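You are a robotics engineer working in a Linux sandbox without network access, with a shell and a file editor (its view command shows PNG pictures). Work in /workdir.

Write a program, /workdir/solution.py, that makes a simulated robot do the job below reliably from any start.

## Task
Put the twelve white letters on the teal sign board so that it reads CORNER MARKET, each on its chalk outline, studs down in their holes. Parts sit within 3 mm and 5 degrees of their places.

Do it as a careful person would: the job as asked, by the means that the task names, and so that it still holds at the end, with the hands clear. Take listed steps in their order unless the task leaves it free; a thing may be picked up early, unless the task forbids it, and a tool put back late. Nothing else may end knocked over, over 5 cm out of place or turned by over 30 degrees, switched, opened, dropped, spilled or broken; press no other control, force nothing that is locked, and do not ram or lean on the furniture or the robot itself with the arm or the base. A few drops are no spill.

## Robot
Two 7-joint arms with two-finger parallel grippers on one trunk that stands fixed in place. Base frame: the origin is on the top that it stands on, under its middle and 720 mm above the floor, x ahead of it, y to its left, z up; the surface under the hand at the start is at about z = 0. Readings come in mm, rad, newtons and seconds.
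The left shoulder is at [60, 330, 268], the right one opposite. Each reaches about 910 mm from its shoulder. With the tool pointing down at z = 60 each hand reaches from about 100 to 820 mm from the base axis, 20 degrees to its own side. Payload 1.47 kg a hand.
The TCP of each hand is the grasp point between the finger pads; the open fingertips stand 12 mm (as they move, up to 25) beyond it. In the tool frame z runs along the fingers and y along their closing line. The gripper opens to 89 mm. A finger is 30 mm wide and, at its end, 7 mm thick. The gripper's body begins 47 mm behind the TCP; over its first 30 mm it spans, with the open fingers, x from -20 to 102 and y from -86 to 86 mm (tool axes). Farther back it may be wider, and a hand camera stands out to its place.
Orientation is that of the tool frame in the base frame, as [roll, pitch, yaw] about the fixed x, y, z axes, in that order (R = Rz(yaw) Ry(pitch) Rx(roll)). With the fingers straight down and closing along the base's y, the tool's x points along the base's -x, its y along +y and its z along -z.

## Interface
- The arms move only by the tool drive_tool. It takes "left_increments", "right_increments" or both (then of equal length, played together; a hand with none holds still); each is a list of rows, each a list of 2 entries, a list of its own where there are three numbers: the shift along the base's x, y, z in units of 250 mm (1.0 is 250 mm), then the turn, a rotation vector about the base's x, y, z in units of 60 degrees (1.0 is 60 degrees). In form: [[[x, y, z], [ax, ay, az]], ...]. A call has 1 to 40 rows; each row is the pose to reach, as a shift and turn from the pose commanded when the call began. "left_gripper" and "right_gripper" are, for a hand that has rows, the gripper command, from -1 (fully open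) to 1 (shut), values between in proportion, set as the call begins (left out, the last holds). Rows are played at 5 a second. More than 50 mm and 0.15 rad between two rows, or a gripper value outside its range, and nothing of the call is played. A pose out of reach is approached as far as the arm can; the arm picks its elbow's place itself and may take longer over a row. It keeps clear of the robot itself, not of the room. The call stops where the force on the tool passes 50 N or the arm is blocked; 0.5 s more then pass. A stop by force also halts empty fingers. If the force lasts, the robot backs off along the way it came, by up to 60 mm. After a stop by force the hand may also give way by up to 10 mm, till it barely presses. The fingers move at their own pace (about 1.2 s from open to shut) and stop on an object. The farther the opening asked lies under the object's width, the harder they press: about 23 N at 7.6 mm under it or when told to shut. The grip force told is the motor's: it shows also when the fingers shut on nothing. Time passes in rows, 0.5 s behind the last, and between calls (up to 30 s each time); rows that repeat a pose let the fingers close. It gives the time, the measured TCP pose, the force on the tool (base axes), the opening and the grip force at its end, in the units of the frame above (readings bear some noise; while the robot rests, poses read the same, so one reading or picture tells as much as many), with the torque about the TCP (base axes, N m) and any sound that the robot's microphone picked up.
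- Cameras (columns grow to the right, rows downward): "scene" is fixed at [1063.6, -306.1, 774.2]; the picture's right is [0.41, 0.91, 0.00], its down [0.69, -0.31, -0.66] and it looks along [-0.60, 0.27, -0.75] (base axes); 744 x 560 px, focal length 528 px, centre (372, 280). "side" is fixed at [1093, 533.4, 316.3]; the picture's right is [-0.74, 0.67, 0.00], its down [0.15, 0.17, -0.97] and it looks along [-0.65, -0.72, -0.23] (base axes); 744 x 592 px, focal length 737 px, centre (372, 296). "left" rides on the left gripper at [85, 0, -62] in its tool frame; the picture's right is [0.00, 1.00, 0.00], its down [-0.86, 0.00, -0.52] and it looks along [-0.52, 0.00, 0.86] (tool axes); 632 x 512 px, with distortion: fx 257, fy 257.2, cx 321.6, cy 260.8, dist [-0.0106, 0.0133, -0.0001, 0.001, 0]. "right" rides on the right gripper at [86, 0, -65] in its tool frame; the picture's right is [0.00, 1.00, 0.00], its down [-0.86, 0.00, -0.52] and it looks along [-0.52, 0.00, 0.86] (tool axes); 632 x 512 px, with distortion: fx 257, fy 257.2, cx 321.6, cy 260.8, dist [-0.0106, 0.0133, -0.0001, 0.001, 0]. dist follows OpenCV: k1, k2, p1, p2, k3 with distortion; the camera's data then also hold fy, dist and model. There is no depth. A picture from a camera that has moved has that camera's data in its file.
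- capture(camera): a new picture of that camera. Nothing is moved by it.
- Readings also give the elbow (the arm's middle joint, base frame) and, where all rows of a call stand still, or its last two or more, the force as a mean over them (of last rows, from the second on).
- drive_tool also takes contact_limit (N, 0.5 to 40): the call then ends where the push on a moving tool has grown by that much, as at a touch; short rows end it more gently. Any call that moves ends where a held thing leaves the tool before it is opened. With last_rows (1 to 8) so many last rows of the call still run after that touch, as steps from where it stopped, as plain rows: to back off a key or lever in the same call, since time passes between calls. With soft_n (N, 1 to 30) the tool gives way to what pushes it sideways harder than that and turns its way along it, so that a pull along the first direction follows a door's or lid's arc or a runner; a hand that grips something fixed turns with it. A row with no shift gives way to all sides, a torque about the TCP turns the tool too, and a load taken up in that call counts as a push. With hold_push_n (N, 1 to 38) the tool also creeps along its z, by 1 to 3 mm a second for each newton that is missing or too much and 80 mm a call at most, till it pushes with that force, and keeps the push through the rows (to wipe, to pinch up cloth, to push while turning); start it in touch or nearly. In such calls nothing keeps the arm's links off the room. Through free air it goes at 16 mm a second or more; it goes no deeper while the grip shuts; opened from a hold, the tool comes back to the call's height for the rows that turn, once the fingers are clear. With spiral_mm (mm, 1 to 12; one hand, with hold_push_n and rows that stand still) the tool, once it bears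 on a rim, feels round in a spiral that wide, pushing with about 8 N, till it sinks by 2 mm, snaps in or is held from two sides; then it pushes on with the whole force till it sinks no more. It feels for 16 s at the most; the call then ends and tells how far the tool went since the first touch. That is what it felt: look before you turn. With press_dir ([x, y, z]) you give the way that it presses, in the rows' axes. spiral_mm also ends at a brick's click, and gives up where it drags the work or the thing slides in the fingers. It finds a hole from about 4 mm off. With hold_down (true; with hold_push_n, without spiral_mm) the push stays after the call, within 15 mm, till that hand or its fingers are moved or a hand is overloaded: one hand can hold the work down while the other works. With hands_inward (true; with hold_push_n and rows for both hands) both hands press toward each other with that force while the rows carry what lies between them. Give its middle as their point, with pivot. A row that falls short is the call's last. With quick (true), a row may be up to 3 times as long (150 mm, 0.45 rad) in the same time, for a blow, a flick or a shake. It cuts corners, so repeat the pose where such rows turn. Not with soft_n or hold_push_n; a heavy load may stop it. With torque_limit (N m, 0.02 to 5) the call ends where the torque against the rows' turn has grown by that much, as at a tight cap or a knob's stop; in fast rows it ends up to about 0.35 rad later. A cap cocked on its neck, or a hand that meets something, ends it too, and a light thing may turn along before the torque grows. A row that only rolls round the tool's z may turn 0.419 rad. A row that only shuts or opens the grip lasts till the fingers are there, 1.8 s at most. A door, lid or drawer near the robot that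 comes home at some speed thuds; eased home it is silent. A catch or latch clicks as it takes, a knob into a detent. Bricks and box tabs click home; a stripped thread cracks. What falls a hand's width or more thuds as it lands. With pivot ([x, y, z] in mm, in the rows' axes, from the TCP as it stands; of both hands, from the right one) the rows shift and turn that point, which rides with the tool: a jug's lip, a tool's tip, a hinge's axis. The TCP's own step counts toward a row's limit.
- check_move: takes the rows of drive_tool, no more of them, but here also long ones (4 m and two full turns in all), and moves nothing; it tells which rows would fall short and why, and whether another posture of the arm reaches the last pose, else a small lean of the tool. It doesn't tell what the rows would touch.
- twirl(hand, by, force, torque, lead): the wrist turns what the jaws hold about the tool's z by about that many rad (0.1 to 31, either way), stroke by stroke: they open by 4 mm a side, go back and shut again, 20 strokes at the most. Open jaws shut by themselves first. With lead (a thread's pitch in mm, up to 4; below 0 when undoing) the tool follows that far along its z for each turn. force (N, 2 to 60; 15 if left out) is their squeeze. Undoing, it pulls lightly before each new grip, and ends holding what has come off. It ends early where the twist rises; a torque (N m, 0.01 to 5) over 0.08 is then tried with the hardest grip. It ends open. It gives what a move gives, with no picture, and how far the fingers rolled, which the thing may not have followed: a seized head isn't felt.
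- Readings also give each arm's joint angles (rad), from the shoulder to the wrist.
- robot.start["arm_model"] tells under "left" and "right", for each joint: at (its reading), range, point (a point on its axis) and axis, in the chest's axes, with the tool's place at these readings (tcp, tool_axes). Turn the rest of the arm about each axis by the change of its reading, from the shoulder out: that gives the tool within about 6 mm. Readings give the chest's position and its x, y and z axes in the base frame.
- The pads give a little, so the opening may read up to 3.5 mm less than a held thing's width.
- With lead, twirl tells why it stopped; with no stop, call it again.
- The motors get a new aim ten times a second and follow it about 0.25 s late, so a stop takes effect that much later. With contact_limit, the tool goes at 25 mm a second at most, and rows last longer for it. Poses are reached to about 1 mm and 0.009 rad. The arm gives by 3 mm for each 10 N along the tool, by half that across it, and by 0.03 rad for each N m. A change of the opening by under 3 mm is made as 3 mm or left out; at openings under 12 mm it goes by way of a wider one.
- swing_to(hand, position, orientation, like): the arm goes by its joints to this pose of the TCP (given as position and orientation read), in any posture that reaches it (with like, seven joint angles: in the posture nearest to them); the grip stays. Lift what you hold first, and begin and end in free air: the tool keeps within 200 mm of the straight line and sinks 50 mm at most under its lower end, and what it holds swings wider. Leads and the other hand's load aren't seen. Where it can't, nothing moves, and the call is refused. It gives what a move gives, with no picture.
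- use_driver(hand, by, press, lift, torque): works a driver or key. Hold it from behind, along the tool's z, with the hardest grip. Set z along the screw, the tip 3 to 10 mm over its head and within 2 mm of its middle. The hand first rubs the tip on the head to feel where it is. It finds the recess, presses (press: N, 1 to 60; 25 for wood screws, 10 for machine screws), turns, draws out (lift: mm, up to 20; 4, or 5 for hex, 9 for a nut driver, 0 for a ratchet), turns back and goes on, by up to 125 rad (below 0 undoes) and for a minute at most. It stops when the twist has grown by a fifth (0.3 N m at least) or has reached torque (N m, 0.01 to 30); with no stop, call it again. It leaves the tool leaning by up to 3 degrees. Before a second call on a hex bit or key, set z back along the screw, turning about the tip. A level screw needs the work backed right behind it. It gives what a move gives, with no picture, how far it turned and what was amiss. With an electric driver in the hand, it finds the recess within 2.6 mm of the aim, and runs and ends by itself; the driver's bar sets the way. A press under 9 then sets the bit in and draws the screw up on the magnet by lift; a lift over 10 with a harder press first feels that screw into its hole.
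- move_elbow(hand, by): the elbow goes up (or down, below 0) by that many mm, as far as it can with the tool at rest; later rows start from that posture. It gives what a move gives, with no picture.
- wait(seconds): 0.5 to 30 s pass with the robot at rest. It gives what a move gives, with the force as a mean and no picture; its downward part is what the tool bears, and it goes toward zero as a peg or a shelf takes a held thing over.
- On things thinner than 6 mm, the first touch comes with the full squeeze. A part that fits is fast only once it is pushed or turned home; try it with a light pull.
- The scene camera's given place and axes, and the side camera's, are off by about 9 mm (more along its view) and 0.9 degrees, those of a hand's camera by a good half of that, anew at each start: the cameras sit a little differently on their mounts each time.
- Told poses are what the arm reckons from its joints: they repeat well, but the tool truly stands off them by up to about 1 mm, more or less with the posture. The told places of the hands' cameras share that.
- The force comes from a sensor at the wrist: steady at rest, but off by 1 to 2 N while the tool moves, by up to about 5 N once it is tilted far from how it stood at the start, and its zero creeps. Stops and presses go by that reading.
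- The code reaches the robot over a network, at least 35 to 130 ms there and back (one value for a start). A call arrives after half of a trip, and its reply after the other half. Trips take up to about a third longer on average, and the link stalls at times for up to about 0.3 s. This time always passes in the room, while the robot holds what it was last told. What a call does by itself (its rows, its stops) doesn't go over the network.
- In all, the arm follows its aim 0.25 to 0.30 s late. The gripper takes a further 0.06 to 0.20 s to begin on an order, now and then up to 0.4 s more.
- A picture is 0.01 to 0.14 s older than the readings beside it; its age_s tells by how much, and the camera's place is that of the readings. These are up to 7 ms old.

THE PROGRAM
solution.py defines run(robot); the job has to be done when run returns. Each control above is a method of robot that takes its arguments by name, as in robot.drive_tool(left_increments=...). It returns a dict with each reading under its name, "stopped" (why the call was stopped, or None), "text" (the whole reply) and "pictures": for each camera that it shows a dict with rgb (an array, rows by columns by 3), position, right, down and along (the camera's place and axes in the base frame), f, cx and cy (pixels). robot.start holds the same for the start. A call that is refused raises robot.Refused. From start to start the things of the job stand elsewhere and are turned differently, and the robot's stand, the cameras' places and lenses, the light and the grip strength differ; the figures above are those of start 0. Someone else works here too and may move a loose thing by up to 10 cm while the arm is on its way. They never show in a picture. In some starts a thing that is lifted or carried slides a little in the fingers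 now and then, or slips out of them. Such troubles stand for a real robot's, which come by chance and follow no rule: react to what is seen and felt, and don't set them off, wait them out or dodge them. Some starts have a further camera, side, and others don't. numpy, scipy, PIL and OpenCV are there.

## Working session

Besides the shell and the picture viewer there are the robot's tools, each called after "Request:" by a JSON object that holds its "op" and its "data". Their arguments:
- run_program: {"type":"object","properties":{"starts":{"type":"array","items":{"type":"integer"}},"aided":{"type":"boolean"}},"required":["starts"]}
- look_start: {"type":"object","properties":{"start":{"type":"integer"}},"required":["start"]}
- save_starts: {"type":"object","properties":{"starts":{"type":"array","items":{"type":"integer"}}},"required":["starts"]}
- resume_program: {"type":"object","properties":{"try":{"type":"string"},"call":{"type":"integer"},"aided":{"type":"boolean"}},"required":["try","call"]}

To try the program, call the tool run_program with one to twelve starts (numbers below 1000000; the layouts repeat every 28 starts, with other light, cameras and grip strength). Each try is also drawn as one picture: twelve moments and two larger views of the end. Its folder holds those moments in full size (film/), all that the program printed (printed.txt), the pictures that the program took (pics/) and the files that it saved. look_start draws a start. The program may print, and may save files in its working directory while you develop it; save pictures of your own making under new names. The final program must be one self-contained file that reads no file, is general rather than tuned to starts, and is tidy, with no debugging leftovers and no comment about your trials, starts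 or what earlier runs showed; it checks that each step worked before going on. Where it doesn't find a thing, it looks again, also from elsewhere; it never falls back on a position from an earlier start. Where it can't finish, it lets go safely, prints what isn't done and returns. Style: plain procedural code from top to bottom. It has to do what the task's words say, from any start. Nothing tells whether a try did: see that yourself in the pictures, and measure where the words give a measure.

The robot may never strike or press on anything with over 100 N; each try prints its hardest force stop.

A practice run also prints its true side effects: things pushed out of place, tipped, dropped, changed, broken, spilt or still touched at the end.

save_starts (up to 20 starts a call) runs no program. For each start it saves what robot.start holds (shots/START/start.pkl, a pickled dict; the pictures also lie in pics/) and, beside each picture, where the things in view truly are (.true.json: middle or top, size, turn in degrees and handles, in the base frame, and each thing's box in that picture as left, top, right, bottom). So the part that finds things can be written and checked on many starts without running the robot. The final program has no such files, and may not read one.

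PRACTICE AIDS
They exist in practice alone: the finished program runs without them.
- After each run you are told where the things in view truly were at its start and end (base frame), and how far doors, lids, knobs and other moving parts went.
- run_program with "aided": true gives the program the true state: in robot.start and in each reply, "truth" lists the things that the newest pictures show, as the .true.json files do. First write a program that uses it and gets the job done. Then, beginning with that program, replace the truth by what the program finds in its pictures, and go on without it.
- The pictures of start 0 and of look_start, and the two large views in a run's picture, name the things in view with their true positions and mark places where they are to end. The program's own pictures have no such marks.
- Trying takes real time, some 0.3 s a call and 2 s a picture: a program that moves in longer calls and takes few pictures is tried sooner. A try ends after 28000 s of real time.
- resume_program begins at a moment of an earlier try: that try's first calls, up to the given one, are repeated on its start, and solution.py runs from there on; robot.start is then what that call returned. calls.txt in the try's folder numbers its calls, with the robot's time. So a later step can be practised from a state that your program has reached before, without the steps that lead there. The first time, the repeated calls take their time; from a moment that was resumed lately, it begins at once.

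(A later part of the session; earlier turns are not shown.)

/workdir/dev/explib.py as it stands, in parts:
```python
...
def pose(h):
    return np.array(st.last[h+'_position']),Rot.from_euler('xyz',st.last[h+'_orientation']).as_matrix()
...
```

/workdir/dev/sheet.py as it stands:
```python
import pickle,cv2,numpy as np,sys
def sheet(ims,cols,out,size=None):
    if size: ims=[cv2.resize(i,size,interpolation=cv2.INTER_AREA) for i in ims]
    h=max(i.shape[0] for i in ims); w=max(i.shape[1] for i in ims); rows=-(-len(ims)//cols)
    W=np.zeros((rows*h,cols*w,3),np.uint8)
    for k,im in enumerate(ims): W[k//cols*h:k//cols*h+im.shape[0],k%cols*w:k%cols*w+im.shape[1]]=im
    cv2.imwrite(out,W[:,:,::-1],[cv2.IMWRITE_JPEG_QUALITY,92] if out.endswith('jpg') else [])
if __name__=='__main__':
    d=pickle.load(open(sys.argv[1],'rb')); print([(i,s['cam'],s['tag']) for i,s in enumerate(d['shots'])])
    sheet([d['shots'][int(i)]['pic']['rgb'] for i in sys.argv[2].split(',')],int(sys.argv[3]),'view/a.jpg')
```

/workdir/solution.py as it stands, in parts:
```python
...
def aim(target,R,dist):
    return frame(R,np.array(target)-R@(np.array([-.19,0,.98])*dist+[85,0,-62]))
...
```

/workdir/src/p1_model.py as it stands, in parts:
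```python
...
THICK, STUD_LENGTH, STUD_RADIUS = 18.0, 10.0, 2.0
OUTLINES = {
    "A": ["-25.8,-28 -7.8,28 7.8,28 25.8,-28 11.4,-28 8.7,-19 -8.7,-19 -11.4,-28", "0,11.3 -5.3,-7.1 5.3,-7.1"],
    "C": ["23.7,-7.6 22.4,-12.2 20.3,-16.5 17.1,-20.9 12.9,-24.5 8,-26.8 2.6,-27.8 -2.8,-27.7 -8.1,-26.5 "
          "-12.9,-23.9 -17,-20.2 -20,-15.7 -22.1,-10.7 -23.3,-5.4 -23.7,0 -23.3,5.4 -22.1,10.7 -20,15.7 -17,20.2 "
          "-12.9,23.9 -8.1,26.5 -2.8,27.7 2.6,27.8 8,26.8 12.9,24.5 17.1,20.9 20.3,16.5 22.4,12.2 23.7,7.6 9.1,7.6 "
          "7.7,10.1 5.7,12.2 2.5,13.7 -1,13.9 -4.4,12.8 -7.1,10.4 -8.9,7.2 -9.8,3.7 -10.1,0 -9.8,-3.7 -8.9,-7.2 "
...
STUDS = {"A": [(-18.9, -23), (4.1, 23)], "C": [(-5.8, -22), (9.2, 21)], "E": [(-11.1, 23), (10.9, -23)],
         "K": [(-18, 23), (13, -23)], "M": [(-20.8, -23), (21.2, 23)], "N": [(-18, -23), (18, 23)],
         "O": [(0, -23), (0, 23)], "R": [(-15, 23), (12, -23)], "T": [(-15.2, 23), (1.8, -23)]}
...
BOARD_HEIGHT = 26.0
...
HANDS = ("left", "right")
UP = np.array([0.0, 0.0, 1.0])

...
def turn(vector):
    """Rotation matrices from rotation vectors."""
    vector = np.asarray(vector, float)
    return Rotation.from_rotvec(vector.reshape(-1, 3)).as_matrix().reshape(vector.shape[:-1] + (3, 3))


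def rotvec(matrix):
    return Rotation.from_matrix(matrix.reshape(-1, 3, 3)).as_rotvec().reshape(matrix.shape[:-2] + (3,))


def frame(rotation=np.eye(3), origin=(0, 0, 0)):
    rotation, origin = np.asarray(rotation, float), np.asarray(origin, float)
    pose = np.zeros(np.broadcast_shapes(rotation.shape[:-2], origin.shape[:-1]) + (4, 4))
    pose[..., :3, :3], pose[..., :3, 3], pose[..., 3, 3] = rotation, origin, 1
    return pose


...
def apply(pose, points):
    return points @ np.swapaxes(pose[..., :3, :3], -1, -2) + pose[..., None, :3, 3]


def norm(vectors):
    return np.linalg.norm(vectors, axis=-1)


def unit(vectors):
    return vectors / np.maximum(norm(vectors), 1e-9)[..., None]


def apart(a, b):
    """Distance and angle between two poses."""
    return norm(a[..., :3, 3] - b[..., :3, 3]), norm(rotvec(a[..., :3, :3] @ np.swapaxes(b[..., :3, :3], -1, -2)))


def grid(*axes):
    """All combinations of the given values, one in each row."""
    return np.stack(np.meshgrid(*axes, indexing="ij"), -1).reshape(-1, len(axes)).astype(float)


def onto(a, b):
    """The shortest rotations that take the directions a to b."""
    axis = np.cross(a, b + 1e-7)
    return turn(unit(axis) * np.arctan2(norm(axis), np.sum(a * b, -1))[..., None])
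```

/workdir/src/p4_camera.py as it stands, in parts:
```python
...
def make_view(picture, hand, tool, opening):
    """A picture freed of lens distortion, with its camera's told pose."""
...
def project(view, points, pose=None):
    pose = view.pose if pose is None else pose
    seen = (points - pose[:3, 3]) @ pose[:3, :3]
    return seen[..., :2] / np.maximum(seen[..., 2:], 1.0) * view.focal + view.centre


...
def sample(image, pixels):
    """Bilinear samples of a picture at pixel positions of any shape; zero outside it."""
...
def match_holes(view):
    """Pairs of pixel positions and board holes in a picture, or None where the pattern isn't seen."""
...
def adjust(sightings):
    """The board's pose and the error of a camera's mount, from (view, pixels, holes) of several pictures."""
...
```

View /workdir/view/a.jpg

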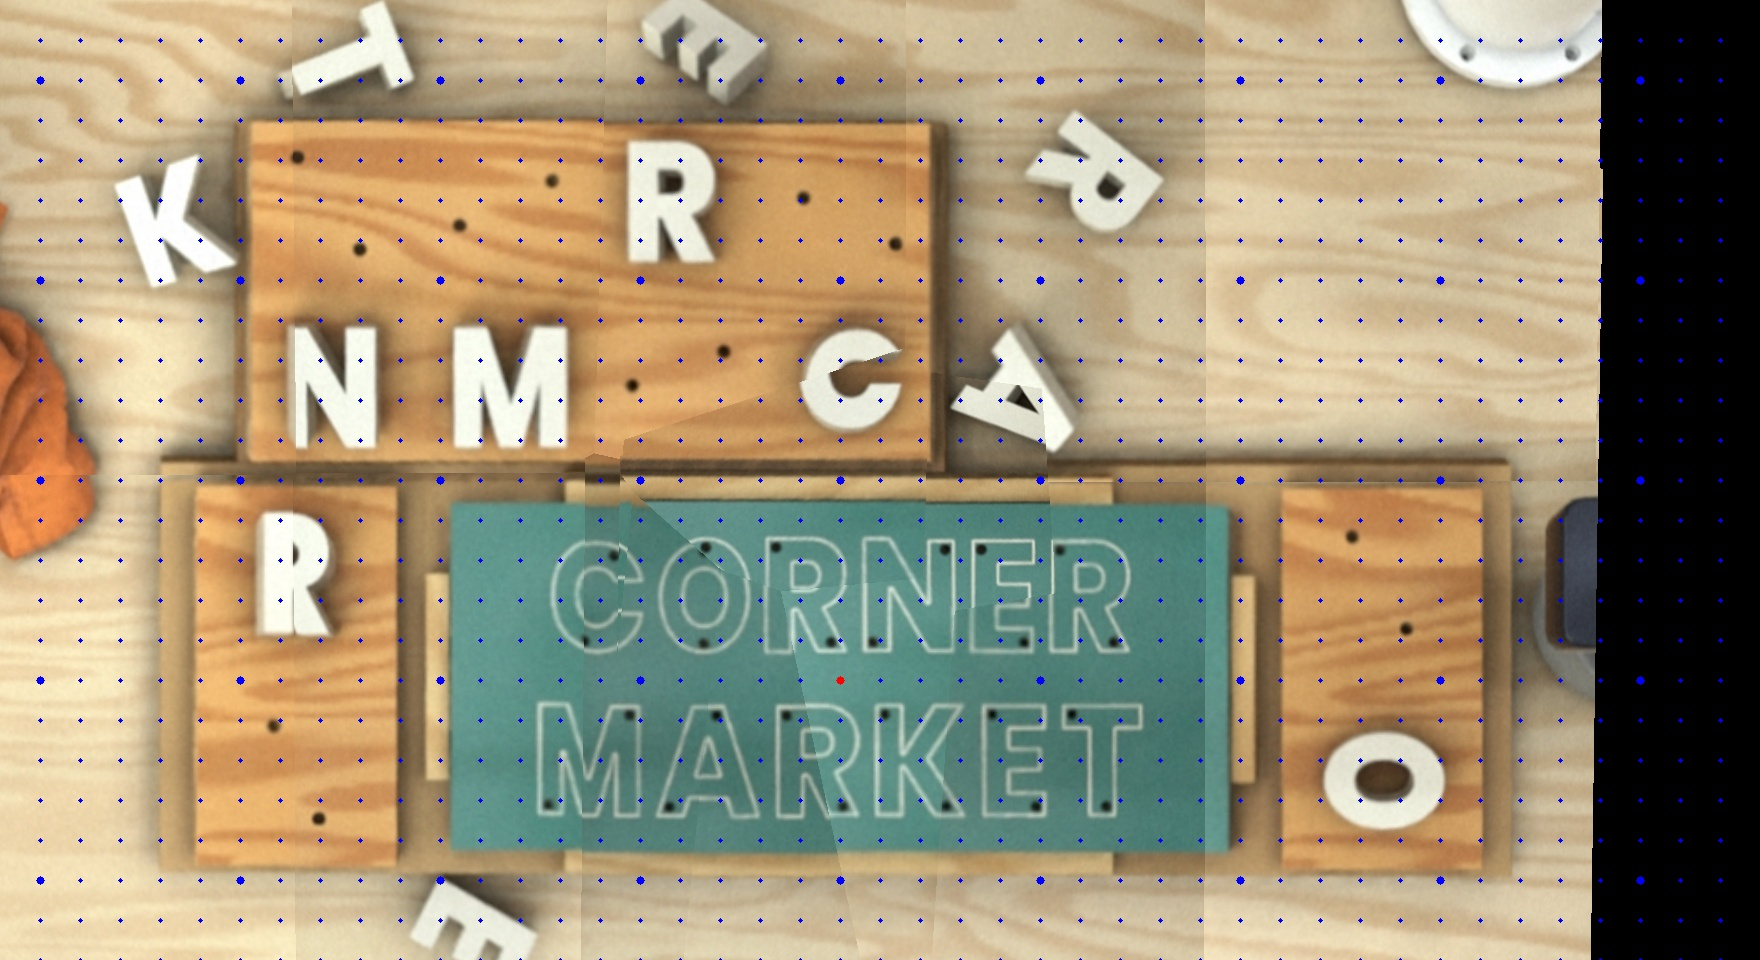

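```bash
cd /workdir; cat > src/p2_shapes.py <<'E'

# ---------------------------------------------------------------- shapes of letters, hand and jig

def along_ring(ring, spacing, inset=0.0):
    """Evenly spread points on a polygon's sides, with the sides' directions."""
    points, directions = [], []
    for a, b in zip(ring, np.roll(ring, -1, 0)):
        length = norm(b - a)
        spare = inset if length > 7 else 0
        count = max(1, round((length - 2 * spare) / spacing))
        steps = spare + (np.arange(count) + 0.5) / count * (length - 2 * spare)
        points.append(a + np.outer(steps, unit(b - a)))
        directions.append(np.tile(unit(b - a), (count, 1)))
    return np.concatenate(points), np.concatenate(directions)


def at_height(points, z):
    return np.c_[points, np.full(len(points), float(z))]


@lru_cache(None)
def shape(name):
    """A letter's outline in the forms that seeing and gripping need."""
    rings = [np.array([pair.split(",") for pair in text.split()], float) for text in OUTLINES[name]]
    filled = np.zeros((321, 321), np.uint8)
    cv2.fillPoly(filled, [np.round((ring + 40) * 64).astype(np.int32) for ring in rings], 1, shift=4)
    depth = (cv2.distanceTransform(filled, cv2.DIST_L2, 5) - cv2.distanceTransform(1 - filled, cv2.DIST_L2, 5)) / 4
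    flat = grid(np.arange(-28, 28.1), np.arange(-28, 28.1))
    flat = flat[sample(depth, (flat + 40) * 4) > 0]
    rim, direction = (np.concatenate(part) for part in zip(*(along_ring(ring, 2.0, 0.8) for ring in rings)))
    corners = np.concatenate(rings)
    before = np.concatenate([unit(ring - np.roll(ring, 1, 0)) for ring in rings])
    after = np.concatenate([unit(np.roll(ring, -1, 0) - ring) for ring in rings])
    studs = np.array(STUDS[name], float)
    spin = np.linspace(0, 2 * np.pi, 8, endpoint=False)
    stud_rims = (studs[:, None] + STUD_RADIUS * np.c_[np.cos(spin), np.sin(spin)]).reshape(-1, 2)
    border = np.r_[corners, along_ring(rings[0], 1.0)[0]]
    skin = np.concatenate([at_height(border, z) for z in np.linspace(0, THICK, 13)]
                          + [at_height(flat, z) for z in (0, THICK)]
                          + [at_height(stud_rims, z) for z in np.linspace(-STUD_LENGTH, -1, 7)])
    tips = np.r_[at_height(rings[0], 0), at_height(rings[0], THICK), at_height(stud_rims, -STUD_LENGTH)]
    return SimpleNamespace(rings=rings, depth=depth, flat=flat, rim=rim, direction=direction, corners=corners,
                           before=before, after=after, studs=studs, border=border, skin=skin,
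                           hull=tips[ConvexHull(tips).vertices], middle=np.r_[flat.mean(0), THICK / 2])


def middle(name, pose):
    return apply(pose, shape(name).middle[None])[0]


def fingertip(opening):
    """How far the fingertips stand beyond the TCP; the fingers ride on 55 mm links."""
    return np.sqrt(55.0 ** 2 - (opening / 2 - 9.0) ** 2) - 30.0


def hand_boxes(opening):
    """The hand as boxes in the tool frame, each a low and a high corner; the fingers' boxes come first."""
    y, z = opening / 2, fingertip(opening)
    finger = [[(-15.5, y, z - 10), (15.5, y + 7.5, z)], [(-15.5, y, z - 38), (15.5, y + 12, z - 10)],
              [(-15.5, y, z - 50), (15.5, y + 19, z - 38)], [(-14, y - 2, z - 75), (14, y + 36, z - 50)],
              [(-9, y + 10, -85), (9, y + 48, z - 62)]]
    other = [[(a[0], -b[1], a[2]), (b[0], -a[1], b[2])] for a, b in finger]
    body = [[(-27, -54, -80), (33, 54, -46)], [(-38, -54, -150), (38, 54, -80)], [(-58, -22, -124), (-30, 22, -84)],
            [(76, -15, -104), (114, 15, -58)], [(38, -7, -130), (85, 7, -88)], [(-40, -54, -190), (40, 40, -150)]]
    return np.array([box for pair in zip(finger, other) for box in pair] + body, float)


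def box_skin(box, spacing):
    """Points on the surface of a box."""
    points = grid(*[np.linspace(a, b, int(np.ceil((b - a) / spacing)) + 1) for a, b in box.T])
    return points[(np.isclose(points, box[0]) | np.isclose(points, box[1])).any(1)]


@lru_cache(None)
def hand_skin(opening):
    """Points on the finger blades, set closely, and on the rest of the hand."""
    boxes = hand_boxes(opening)
    return (np.concatenate([box_skin(box, 4.0) for box in boxes[:4]]),
            np.concatenate([box_skin(box, 13.0) for box in boxes[4:]]))


# The jig's base plates, racks and stops and the board itself, as boxes in the board's frame.
JIG = np.array([[(-340, -103, -26), (340, 103, -12)], [(-303, 103, -26), (53, 283, -12)],
                [(-295, 109, -12), (45, 279, 0)], [(-322, -95, -12), (-222, 95, 0)], [(222, -95, -12), (322, 95, 0)],
                [(-137, -101, -12), (137, 101, -3)], [(-207, -52, -12), (207, 52, -3)],
                [(-195, -87, -12), (195, 87, 0)]], float)

# The robot's fixed parts (both arm columns, the mast and its foot), each a line and a radius.
FIXED_PARTS = [((60, 330, 0), (60, 330, 300), 58), ((60, -330, 0), (60, -330, 300), 58),
               ((0, 0, 100), (-160, 0, 830), 18), ((-85, 0, 95), (55, 0, 95), 36), ((0, 0, 0), (0, 0, 50), 46)]

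# The height map covers this part of the table with 1 mm cells.
MAP_ORIGIN, MAP_SIZE = np.array([-150.0, -480.0]), (1250, 960)


def stamp(heights, points):
    """Raise a height map to the given points."""
    cells = np.round(points[:, :2] - MAP_ORIGIN).astype(int).clip(0, np.array(MAP_SIZE) - 1)
    np.maximum.at(heights, tuple(cells.T), points[:, 2])


def height_at(heights, points):
    cells = np.round(points[..., :2] - MAP_ORIGIN).astype(np.int32).clip(0, np.array(MAP_SIZE) - 1)
    return heights[cells[..., 0], cells[..., 1]]


def jig_heights(board):
    heights = np.full(MAP_SIZE, board[2, 3] - BOARD_HEIGHT, np.float32)
    for low, high in JIG:
        stamp(heights, apply(board, grid(*[np.arange(a, b + 0.1, 0.5) for a, b in zip(low[:2], high[:2])], [high[2]])))
    return heights


def disc(radius):
    return cv2.getStructuringElement(cv2.MORPH_ELLIPSE, (2 * radius + 1, 2 * radius + 1))


def obstacles(cell, without=None):
    """Height maps of all that lies on the table, widened by a tight, a fair and a wide margin."""
    heights = np.maximum(cell.ground, cell.clutter)
    for letter in cell.letters:
        if letter is not without and letter is not cell.held:
            stamp(heights, apply(letter.pose, shape(letter.name).skin))
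    return SimpleNamespace(tight=cv2.dilate(heights, disc(2)), fair=cv2.dilate(heights, disc(4)),
                           wide=cv2.dilate(heights, disc(9)))


def off_robot(points):
    """The distance of points from the robot's fixed parts."""
    gaps = []
    for a, b, radius in FIXED_PARTS:
        line = np.subtract(b, a)
        part = np.clip((points - a) @ line / (line @ line), 0, 1)
        gaps.append(norm(points - a - part[..., None] * line) - radius)
    return np.min(gaps, 0)

E
cat > src/p3_arm.py <<'E'

# ---------------------------------------------------------------- the arms

def make_arm(start, hand):
    """An arm's joint axes in the base frame, and balls that cover its forearm and wrist."""
    model = start["arm_model"][hand]
    chest = frame(np.array(start["chest axes"]).T, start["chest position"])
    axis, point = unit(np.array(model["axis"]) @ chest[:3, :3].T), apply(chest, np.array(model["point"]))
    twist = np.zeros((7, 4, 4))
    twist[:, :3, :3], twist[:, :3, 3] = np.cross(np.eye(3)[None], axis[:, None]), np.cross(point, axis)
    tool = chest @ frame(np.array(model["tool_axes"]).T, model["tcp"])
    forearm = axis[4] * np.sign(axis[4] @ (point[3] - point[4]))
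    balls = [(3, point[4] + forearm * s) for s in range(0, 321, 40)]
    balls += [(5, point[6] - tool[:3, 2] * s) for s in (20, 65, 110)]
    return SimpleNamespace(at=np.array(model["at"]), range=np.array(model["range"]), axis=axis, point=point,
                           twist=twist, tool=tool, balls=balls)


def links(arm, joints):
    """How far each link has moved from where the arm's model shows it."""
    angle = (joints - arm.at)[..., None, None]
    moved = np.eye(4) + np.sin(angle) * arm.twist + (1 - np.cos(angle)) * (arm.twist @ arm.twist)
    for i in range(1, 7):
        moved[..., i, :, :] = moved[..., i - 1, :, :] @ moved[..., i, :, :]
    return moved


def tool_at(arm, joints):
    return links(arm, joints)[..., 6, :, :] @ arm.tool


def solve(arm, poses, joints, swivel=None):
    """Joint angles for tool poses, from a guess, and whether they get there with room to spare."""
    joints = np.array(joints, float)
    for step in range(12 if swivel is None else 30):
        moved = links(arm, joints)
        tool = moved[..., 6, :, :] @ arm.tool
        error = np.concatenate([(poses[..., :3, 3] - tool[..., :3, 3]) / 300,
                                rotvec(poses[..., :3, :3] @ np.swapaxes(tool[..., :3, :3], -1, -2))], -1)
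        axis = (moved[..., :3, :3] @ arm.axis[..., None])[..., 0]
        point = apply(moved, arm.point[:, None])[..., 0, :]
        effect = np.concatenate([np.cross(axis, tool[..., None, :3, 3] - point) / 300, axis], -1)
        change = np.zeros_like(joints)
        if swivel is not None and step < 22:
            change[..., 2] = 0.5 * (swivel - joints[..., 2])
        rest = error - (change[..., None, :] @ effect)[..., 0, :]
        damped = np.swapaxes(effect, -1, -2) @ effect + 1e-3 * np.eye(6)
        change += (effect @ np.linalg.solve(damped, rest[..., None]))[..., 0]
        joints += change / np.maximum(1, 2 * np.abs(change).max(-1, keepdims=True))
        if swivel is not None:
            joints[..., 6] = (joints[..., 6] + np.pi) % (2 * np.pi) - np.pi
        joints[..., 3] = joints[..., 3].clip(0.45, 3.3)
    spare = np.minimum(joints - arm.range[:, 0], arm.range[:, 1] - joints).min(-1)
    return joints, (norm(error) < 0.003) & (spare > 0.06) & (joints[..., 3] > 0.58)


def arm_clear(arm, joints, room, margin=10.0):
    """Whether the forearm and wrist keep off the table's things and the robot's fixed parts."""
    moved = links(arm, joints)
    balls = np.concatenate([apply(moved[..., link, :, :], ball[None]) for link, ball in arm.balls], -2)
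    return ((off_robot(balls) > 45 + margin) & (balls[..., 2] > height_at(room.wide, balls) + 65 + margin)).all(-1)


def postures(cell, hand, poses, room, swivels=(0.0,)):
    """For each tool pose, the usable posture nearest to the present one, and its cost (inf where there is none)."""
    arm, now = cell.arms[hand], joint_angles(cell, hand)
    wrist = poses[:, :3, 3] - 247 * poses[:, :3, 2] - arm.point[0]
    best, best_cost = np.zeros((len(poses), 7)), np.full(len(poses), np.inf)
    near = np.nonzero(norm(wrist) < 730)[0]
    for swivel in swivels if len(near) else ():
        guess = np.tile([0, 0.2, swivel, 1.7, 0, 0.8, 0], (len(near), 1))
        guess[:, 0] = np.arctan2(wrist[near, 1], wrist[near, 0]) * arm.axis[0, 2]
        tool = tool_at(arm, guess)
        rest = onto(poses[near, :3, 2], tool[:, :3, 2]) @ poses[near, :3, :3] @ np.swapaxes(tool[:, :3, :3], -1, -2)
        guess[:, 6] = np.sum(rotvec(rest) * tool[:, :3, 2], -1) * (arm.axis[6] @ arm.tool[:3, 2])
        joints, reached = solve(arm, poses[near], guess, swivel)
        cost = np.abs(joints - now).max(-1) + 0.3 * np.abs(joints[:, [2, 4]]).sum(-1)
        cost[~(reached & arm_clear(arm, joints, room))] = np.inf
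        better = cost < best_cost[near]
        best[near[better]], best_cost[near[better]] = joints[better], cost[better]
    return best, best_cost


def hand_gap(poses, opening, room, extra=None):
    """The least height of the hand, and of any further points in its frame, over the things on the table."""
    blades, rest = hand_skin(round(opening))
    points = apply(poses, np.concatenate([blades[::9], rest[::2]] + ([] if extra is None else [extra])))
    return np.minimum(points[..., 2] - height_at(room.wide, points), 3 * off_robot(points)).min(-1)


# ---------------------------------------------------------------- moving

def command(cell, control, **arguments):
    """Run one of the robot's controls and keep its readings; returns why it stopped, or None."""
    reply = getattr(cell.robot, control)(**arguments)
    cell.readings = {**cell.readings, **reply}
    return reply["stopped"]


def tool_pose(cell, hand):
    return frame(Rotation.from_euler("xyz", cell.readings[hand + "_orientation"]).as_matrix(),
                 cell.readings[hand + "_position"])


def joint_angles(cell, hand):
    return np.array(cell.readings[hand + "_joint angles"])


def opening_of(cell, hand):
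    return cell.readings[hand + "_gripper_width"]


def rows_to(cell, hand, pose, step):
    """Rows for a straight move from the commanded pose."""
    way = pose[:3, 3] - cell.aim[hand][:3, 3]
    spin = rotvec(pose[:3, :3] @ cell.aim[hand][:3, :3].T)
    count = int(np.clip(np.ceil(max(norm(way) / step, norm(spin) / 0.12)), 1, 39))
    return [[(way / 250 * part).tolist(), (np.degrees(spin) / 60 * part).tolist()]
            for part in np.arange(1, count + 1) / count]


def drive(cell, hand, pose, step=35.0, opening=None, **options):
    """Move a tool in a straight line; returns whether it arrived."""
    options[hand + "_increments"] = rows_to(cell, hand, pose, step)
    if opening is not None:
        options[hand + "_gripper"] = float(np.clip(1 - opening / 44.4, -1, 1))
    stopped = command(cell, "drive_tool", **options)
    distance, angle = apart(tool_pose(cell, hand), pose)
    arrived = not stopped and distance < 4 and angle < 0.05
    cell.aim[hand] = pose if arrived else tool_pose(cell, hand)
    return arrived


def set_opening(cell, hand, opening):
    if abs(opening_of(cell, hand) - opening) > 1.5:
        drive(cell, hand, cell.aim[hand], opening=opening)


def swing(cell, hand, pose, joints):
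    """Move an arm by its joints; returns whether it arrived."""
    try:
        stopped = command(cell, "swing_to", hand=hand, position=pose[:3, 3].tolist(), like=joints.tolist(),
                          orientation=Rotation.from_matrix(pose[:3, :3]).as_euler("xyz").tolist())
    except cell.robot.Refused:
        return False
    arrived = not stopped and apart(tool_pose(cell, hand), pose)[0] < 4
    cell.aim[hand] = pose if arrived else tool_pose(cell, hand)
    return arrived


def way_is_clear(cell, hand, joints, room):
    """Whether the hand and what it holds stay well over the table on the joints' direct way through these postures."""
    way = np.concatenate([np.linspace(a, b, 25) for a, b in zip(joints, joints[1:])])
    load = None if cell.held is None else apply(cell.in_hand, shape(cell.held.name).hull)
    gaps = hand_gap(tool_at(cell.arms[hand], way), opening_of(cell, hand), room, load)
    return gaps.min() > min(25, gaps[0] - 3, gaps[-1] - 3) and arm_clear(cell.arms[hand], way, room, 0).all()


def travel(cell, hand, pose, joints, room):
    """Swing a hand to a pose in free air, by way of a high posture where the direct way is too low."""
    park(cell, HANDS[hand == "left"])
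    arm, now = cell.arms[hand], joint_angles(cell, hand)
    cell.parked.discard(hand)
    if not way_is_clear(cell, hand, [now, joints], room):
        for blend, lift in grid((0.3, 0.6, 1.0), (0.5, 0.2, 0.8))[:, ::-1]:
            via = now + blend * (joints - now)
            via += lift * (np.array([0.6 * via[0], -0.3, 0, 1.9, 0, 1.3, via[6]]) - via)
            if way_is_clear(cell, hand, [now, via, joints], room):
                if not swing(cell, hand, tool_at(arm, via), via):
                    return False
                break
        else:
            return False
    return swing(cell, hand, pose, joints)


def park(cell, hand):
    """Swing an empty hand out to its own side, high over the table."""
    if hand not in cell.parked:
        arm = cell.arms[hand]
        joints = np.array([-0.6, -0.6, 0, 2.2, 0, 1.25, np.clip(joint_angles(cell, hand)[6], -2.8, 2.8)])
        if swing(cell, hand, tool_at(arm, joints), joints):
            cell.parked.add(hand)

E
cat >> src/p4_camera.py <<'E'

def capture(cell, hand):
    picture = cell.robot.capture(camera=hand)["pictures"][hand]
    view = make_view(picture, hand, tool_pose(cell, hand), opening_of(cell, hand))
    view.pose = view.told @ cell.mount[hand]
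    return view


def viewpoints(target, direction, distance, rolls):
    """Tool poses whose camera sees a point, clear of the fingers, when looking from the given direction."""
    sight = unit(np.array([-0.19, 0, 0.98]))
    rotation = onto(-UP, -unit(direction)) @ turn(np.outer(rolls, UP)) @ np.diag([-1.0, 1, -1]) @ onto(sight, UP)
    return frame(rotation, target - rotation @ (sight * distance + CAMERA_PLACE))


def look(cell, hand, target, directions, distance, room, rolls=np.arange(8) * np.pi / 4):
    """A picture of a point from the first of the directions that the hand can reach, or None."""
    for direction in directions:
        poses = viewpoints(target, direction, distance, rolls)
        joints, cost = postures(cell, hand, poses, room)
        cost[hand_gap(poses, opening_of(cell, hand), room) < 30] = np.inf
        for i in np.argsort(cost)[:3]:
            if np.isfinite(cost[i]) and travel(cell, hand, poses[i], joints[i], room):
                return capture(cell, hand)
    return None


def slanted(tilt, bearing):
    return np.array([np.sin(tilt) * np.cos(bearing), np.sin(tilt) * np.sin(bearing), np.cos(tilt)])

E
sed -i 's/^UP = np.array(\[0.0, 0.0, 1.0\])/CAMERA_PLACE = np.array([85.0, 0.0, -63.0])  # in the tool frame\nUP = np.array([0.0, 0.0, 1.0])/' src/p1_model.py
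cat > dev/collect.py <<'E'
import pickle,time
def run(robot):
    st=robot.start
    cell=SimpleNamespace(robot=robot,readings=st,arms={h:make_arm(st,h) for h in HANDS},parked=set(),held=None,letters=[],mount={h:np.eye(4) for h in HANDS},ground=np.full(MAP_SIZE,45,np.float32),clutter=np.zeros(MAP_SIZE,np.float32))
    cell.clutter[1000:,:]=110
    cell.aim={h:tool_pose(cell,h) for h in HANDS}
    room=obstacles(cell); shots=[]
    cap=robot.capture
    def rec(camera):
        r=cap(camera=camera); shots.append(dict(cam=camera,tag=tag,pic=r['pictures'][camera],tool=tool_pose(cell,camera),opening=opening_of(cell,camera),q=joint_angles(cell,camera))); return r
    cell.robot=SimpleNamespace(capture=rec,swing_to=robot.swing_to,drive_tool=robot.drive_tool,Refused=robot.Refused,wait=robot.wait)
    B=np.array([420,36,26.])
    for h in HANDS:
        set_opening(cell,h,20)
        s=1 if h=='left' else -1
        tag='cal'
        for tilt,bear,roll in((.2,np.pi,0),(.5,s*1.57,-s*1.57),(.45,0,np.pi),(.45,-s*1.57,-s*1.57),(.5,np.pi,np.pi)):
            v=look(cell,h,B,[slanted(tilt,bear)],220,room,np.array([roll]))
            if v is None: print('no cal',h,tilt,bear,roll)
            elif tilt==.2 or bear==0:
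                command(cell,'wait',seconds=.5); tag='cal2'; capture(cell,h); tag='cal'
        tag='survey'
        for k,y in enumerate((60,220) if h=='left' else (-110,-280)):
            for x in (790,620,450,280,120)[::1-2*k]:
                v=look(cell,h,np.array([x,y,15.]),[UP,slanted(.3,np.pi if x>500 else 0),slanted(.6,np.pi if x>500 else 0)],255,room,np.array([0,np.pi]))
                if v is None: print('no view',h,x,y)
    pickle.dump(dict(start=st,shots=shots),open('shots.pkl','wb'))
E
cat src/p1_model.py src/p2_shapes.py src/p3_arm.py src/p4_camera.py dev/collect.py > solution.py
```

```text
(no output)
```

Request:
{"op": "run_program", "data": {"starts": [26,32], "aided": true}}

```text
start 26: the program ran to its end; ended at 85 s after 70 calls; force stops 0; side effects: none; picture: runs/007_start26/film.png
truly, at the start (base frame, mm): cut c letter middle [401.0, -113.0, 30.0], turned 180.0 degrees; cut o letter middle [133.0, 84.0, 30.0], turned -90.0 degrees; cut r letter middle [487.0, -201.0, 30.0], turned -180.0 degrees; cut n letter middle [659.0, -113.0, 30.0], turned 180.0 degrees; cut e letter middle [475.0, -283.0, 13.0], turned 49.0 degrees; cut r letter middle [677.0, -12.0, 30.0], turned -180.0 degrees; cut m letter middle [573.0, -113.0, 30.0], turned 180.0 degrees; cut a letter middle [311.0, -104.0, 12.0], turned 52.0 degrees; cut r letter middle [278.0, -215.0, 14.0], turned 52.0 degrees; cut k letter middle [735.0, -194.0, 15.0], turned -163.0 degrees; cut e letter middle [589.0, 170.0, 13.0], turned 60.0 degrees; cut t letter middle [655.0, -275.0, 12.0], turned 112.0 degrees; sign board middle [405.0, 36.0, 20.0], turned 180.0 degrees; sign jig board middle [405.0, -54.0, 13.0], turned 180.0 degrees
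truly, at the end (base frame, mm): cut c letter middle [401.0, -113.0, 30.0], turned 180.0 degrees; cut o letter middle [133.0, 84.0, 30.0], turned -90.0 degrees; cut r letter middle [487.0, -201.0, 30.0], turned -180.0 degrees; cut n letter middle [659.0, -113.0, 30.0], turned 180.0 degrees; cut e letter middle [475.0, -283.0, 13.0], turned 49.0 degrees; cut r letter middle [677.0, -12.0, 30.0], turned -180.0 degrees; cut m letter middle [573.0, -113.0, 30.0], turned 180.0 degrees; cut a letter middle [311.0, -104.0, 12.0], turned 52.0 degrees; cut r letter middle [278.0, -215.0, 14.0], turned 52.0 degrees; cut k letter middle [735.0, -194.0, 15.0], turned -163.0 degrees; cut e letter middle [589.0, 170.0, 13.0], turned 60.0 degrees; cut t letter middle [655.0, -275.0, 12.0], turned 112.0 degrees; orange t-shirt middle [928.0, -117.0, 44.0], its own corners (two of the hem, then the upper outer ends) [[920.0, -23.0, 3.0], [946.0, -127.0, 2.0], [799.0, -36.0, 12.0], [987.0, -48.0, 1.0]], the middle of its top edge [896.0, -227.0, 5.0], 12% lying open; teal counter drawer middle [730.0, -287.0, -151.0], turned 180.0 degrees; white counter drawer middle [620.0, -287.0, -151.0], turned 180.0 degrees; sign jig board middle [405.0, -54.0, 13.0], turned 180.0 degrees
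no cal right 0.45 1.57 1.57

start 32: the program ran to its end; ended at 89 s after 70 calls; force stops 0; side effects: none; picture: runs/007_start32/film.png
truly, at the start (base frame, mm): cut c letter middle [401.0, -113.0, 30.0], turned 180.0 degrees; cut o letter middle [133.0, 84.0, 30.0], turned -90.0 degrees; cut r letter middle [231.0, -95.0, 16.0], turned 139.0 degrees; cut n letter middle [744.0, -115.0, 14.0], turned -17.0 degrees; cut e letter middle [669.0, -298.0, 16.0], turned -78.0 degrees; cut r letter middle [685.0, 168.0, 14.0], turned -133.0 degrees; cut m letter middle [317.0, -164.0, 14.0], turned -162.0 degrees; cut a letter middle [293.0, -266.0, 12.0], turned -87.0 degrees; cut r letter middle [97.0, 155.0, 20.0], turned -164.0 degrees; cut k letter middle [611.0, -278.0, 14.0], turned -109.0 degrees; cut e letter middle [794.0, 18.0, 16.0], turned 175.0 degrees; cut t letter middle [495.0, -262.0, 20.0], turned -105.0 degrees; sign board middle [405.0, 36.0, 20.0], turned 180.0 degrees; sign jig board middle [405.0, -54.0, 13.0], turned 180.0 degrees
truly, at the end (base frame, mm): cut c letter middle [401.0, -113.0, 30.0], turned 180.0 degrees; cut o letter middle [133.0, 84.0, 30.0], turned -90.0 degrees; cut r letter middle [231.0, -95.0, 16.0], turned 139.0 degrees; cut n letter middle [744.0, -115.0, 14.0], turned -17.0 degrees; cut e letter middle [669.0, -298.0, 16.0], turned -78.0 degrees; cut r letter middle [685.0, 168.0, 14.0], turned -133.0 degrees; cut m letter middle [317.0, -164.0, 14.0], turned -162.0 degrees; cut a letter middle [293.0, -266.0, 12.0], turned -87.0 degrees; cut r letter middle [97.0, 155.0, 20.0], turned -164.0 degrees; cut k letter middle [611.0, -278.0, 14.0], turned -109.0 degrees; cut e letter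 middle [794.0, 18.0, 16.0], turned 175.0 degrees; cut t letter middle [495.0, -262.0, 20.0], turned -105.0 degrees; orange t-shirt middle [928.0, -117.0, 44.0], its own corners (two of the hem, then the upper outer ends) [[920.0, -23.0, 3.0], [946.0, -127.0, 2.0], [799.0, -36.0, 12.0], [987.0, -48.0, 1.0]], the middle of its top edge [896.0, -227.0, 5.0], 12% lying open; sign jig board middle [405.0, -54.0, 13.0], turned 180.0 degrees
no cal right 0.45 1.57 1.57
```

```bash
cd /workdir; ls runs
```

```text
003_start4
004_start0
005_start24
006_start26
007_start26
007_start32
```

```bash
cd /workdir; cat > dev/lib.py <<'E'
import pickle,time,sys,glob,json
sys.path.insert(0,'/workdir/dev')
from sheet import sheet
for f in sorted(glob.glob('/workdir/src/p*.py')): exec(compile(open(f).read(),f,'exec'))
np.set_printoptions(precision=2,suppress=True,linewidth=200)
def load_views(path):
    D=pickle.load(open(path,'rb')); V=[]
    for s in D['shots']:
        v=make_view(s['pic'],s['cam'],s['tool'],s['opening']); v.tag=s['tag']; v.age=s['pic']['age_s']; V.append(v)
    return D,V
E
cat > dev/cal3.py <<'E'
from lib import *
for path in sys.argv[1:]:
  D,V=load_views(path)
  for h in HANDS:
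    S=[(v,)+m for v in V if v.hand==h and (m:=match_holes(v))]
    b,m,r=adjust([s for s in S if s[0].tag=='cal']); print(h,b[:3,3],b[2,:2]*1000,m[:3,3],rotvec(m[:3,:3])*1000,r)
    for v,p,hh in S:
        e=project(v,apply(b,hh),v.told@m)-p; print('  ',v.tag,v.age,len(p),np.median(e,0),e.std(0),v.told[:3,3])
E
python3 dev/cal3.py runs/007_start26/shots.pkl runs/007_start32/shots.pkl | cut -c1-110
```

```text
left [406.11  36.4   25.15] [0.14 0.73] [-2.15 -4.93 -3.93] [ 0.51 -5.18 -6.51] 0.08131111968955906
   cal 0.096 19 [0.67 0.17] [0.12 0.2 ] [376.1  35.8 244.8]
   cal2 0.117 19 [0.41 0.23] [0.11 0.29] [376.   35.9 244.4]
   cal 0.116 24 [-0.38  0.06] [0.22 0.15] [420.2 143.7 220.8]
   cal 0.102 18 [-0.06  0.1 ] [0.18 0.18] [517.4  36.  226.6]
   cal2 0.103 18 [0.03 0.09] [0.18 0.18] [517.3  36.5 226.3]
   cal 0.09 24 [-0.09  0.3 ] [0.12 0.15] [420.5 -59.6 226.9]
   cal 0.113 22 [ 0.   -0.69] [0.27 0.24] [314.3  35.8 222. ]
   survey 0.093 20 [-0.13  0.42] [0.15 0.19] [451.5  60.  272.7]
   survey 0.105 13 [-1.16  0.41] [0.14 0.17] [281.3  60.8 272.5]
   survey 0.099 12 [ 0.62 -0.34] [0.11 0.22] [119.1 220.1 272.5]
   survey 0.094 24 [ 0.34 -0.03] [0.17 0.16] [279.7 219.8 272.4]
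   survey 0.099 17 [ 0.32 -0.05] [0.17 0.76] [449.9 219.8 272.7]
right [405.16  35.01  23.71] [0.89 3.96] [ 1.73  2.31 -2.5 ] [-4.96 -7.82 12.08] 0.09679472337681716
   cal 0.097 18 [ 0.06 -0.02] [0.17 0.18] [375.2  36.5 242.5]
   cal2 0.108 18 [-0.58  0.23] [0.16 0.13] [375.1  36.  242.5]
   cal 0.094 24 [-0.24  0.12] [0.14 0.18] [421.  -71.  219.4]
   cal 0.12 15 [0.03 0.13] [0.19 0.2 ] [518.4  36.4 224.4]
   cal2 0.088 17 [-0.14  0.08] [0.19 0.21] [518.3  36.4 224.4]
   cal 0.09 21 [ 0.1  -0.13] [0.16 0.15] [313.6  35.9 219.7]
   survey 0.092 14 [-0.17 -0.18] [0.24 0.19] [ 620.6 -109.5  271.5]
   survey 0.114 24 [-0.17 -0.23] [0.23 0.24] [ 450.9 -109.9  271.1]
   survey 0.095 12 [-0.64  0.93] [0.14 0.1 ] [ 280.9 -109.3  271.4]
   survey 0.1 12 [-1.79 -0.13] [0.38 0.44] [ 451.5 -280.3  270.3]
   survey 0.102 11 [-0.13  0.02] [0.2  0.14] [ 621.7 -280.8  270.6]
left [405.14  35.6   26.91] [0.02 0.93] [-1.12 -1.26 -0.3 ] [-2.67 -1.08  1.69] 0.12099110098699128
   cal 0.034 18 [-0.02  0.08] [0.15 0.15] [375.5  35.1 244. ]
   cal2 0.037 18 [-0.03  0.12] [0.14 0.13] [375.5  35.5 244.2]
   cal 0.02 24 [ 0.   -0.02] [0.24 0.2 ] [420.5 143.  220.6]
   cal 0.05 17 [-0.03  0.08] [0.28 0.7 ] [517.5  36.  226.5]
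   cal2 0.03 18 [ 0.08 -0.14] [0.28 0.61] [517.4  36.1 226.8]
   cal 0.027 24 [-0.15 -0.16] [0.12 0.15] [420.6 -60.2 226.6]
   cal 0.047 21 [0.23 0.07] [0.11 0.14] [314.1  35.4 222.1]
   survey 0.04 20 [ 0.05 -0.02] [0.17 0.2 ] [451.   59.6 272.7]
   survey 0.05 12 [ 0.07 -0.12] [0.18 0.22] [281.1  59.9 272.9]
   survey 0.02 22 [0.11 0.13] [0.21 0.2 ] [279.3 220.  272.2]
   survey 0.03 15 [ 0.44 -0.16] [0.21 0.1 ] [449.7 219.7 272.5]
right [404.82  35.49  25.48] [0.76 1.26] [1.3  0.67 8.81] [ 7.24 -9.48 -2.84] 0.10201007800691286
   cal 0.022 18 [0.01 0.01] [0.13 0.21] [374.5  36.  241.7]
   cal2 0.049 18 [-0.09 -0.14] [0.15 0.25] [375.2  35.1 242. ]
   cal 0.029 24 [-0.15  0.16] [0.15 0.15] [419.6 -71.7 218.9]
   cal 0.032 20 [ 0.13 -0.03] [0.16 0.25] [517.   35.3 224.3]
   cal2 0.035 18 [0.11 0.03] [0.16 0.23] [517.   35.1 224.3]
   cal 0.042 21 [ 0.02 -0.01] [0.09 0.12] [313.7  35.7 220.6]
   survey 0.035 15 [ 0.21 -0.34] [0.21 0.2 ] [ 620.9 -110.5  270.9]
   survey 0.035 24 [-0.32 -0.15] [0.32 0.25] [ 452.  -110.4  270.5]
   survey 0.039 12 [-0.42 -0.15] [0.16 0.19] [ 281.  -110.2  271. ]
   survey 0.029 10 [ 0.1 -0.3] [0.4  0.28] [ 451.6 -279.8  270.6]
   survey 0.019 12 [ 0.65 -0.18] [0.21 0.2 ] [ 621.1 -279.7  270.9]
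```

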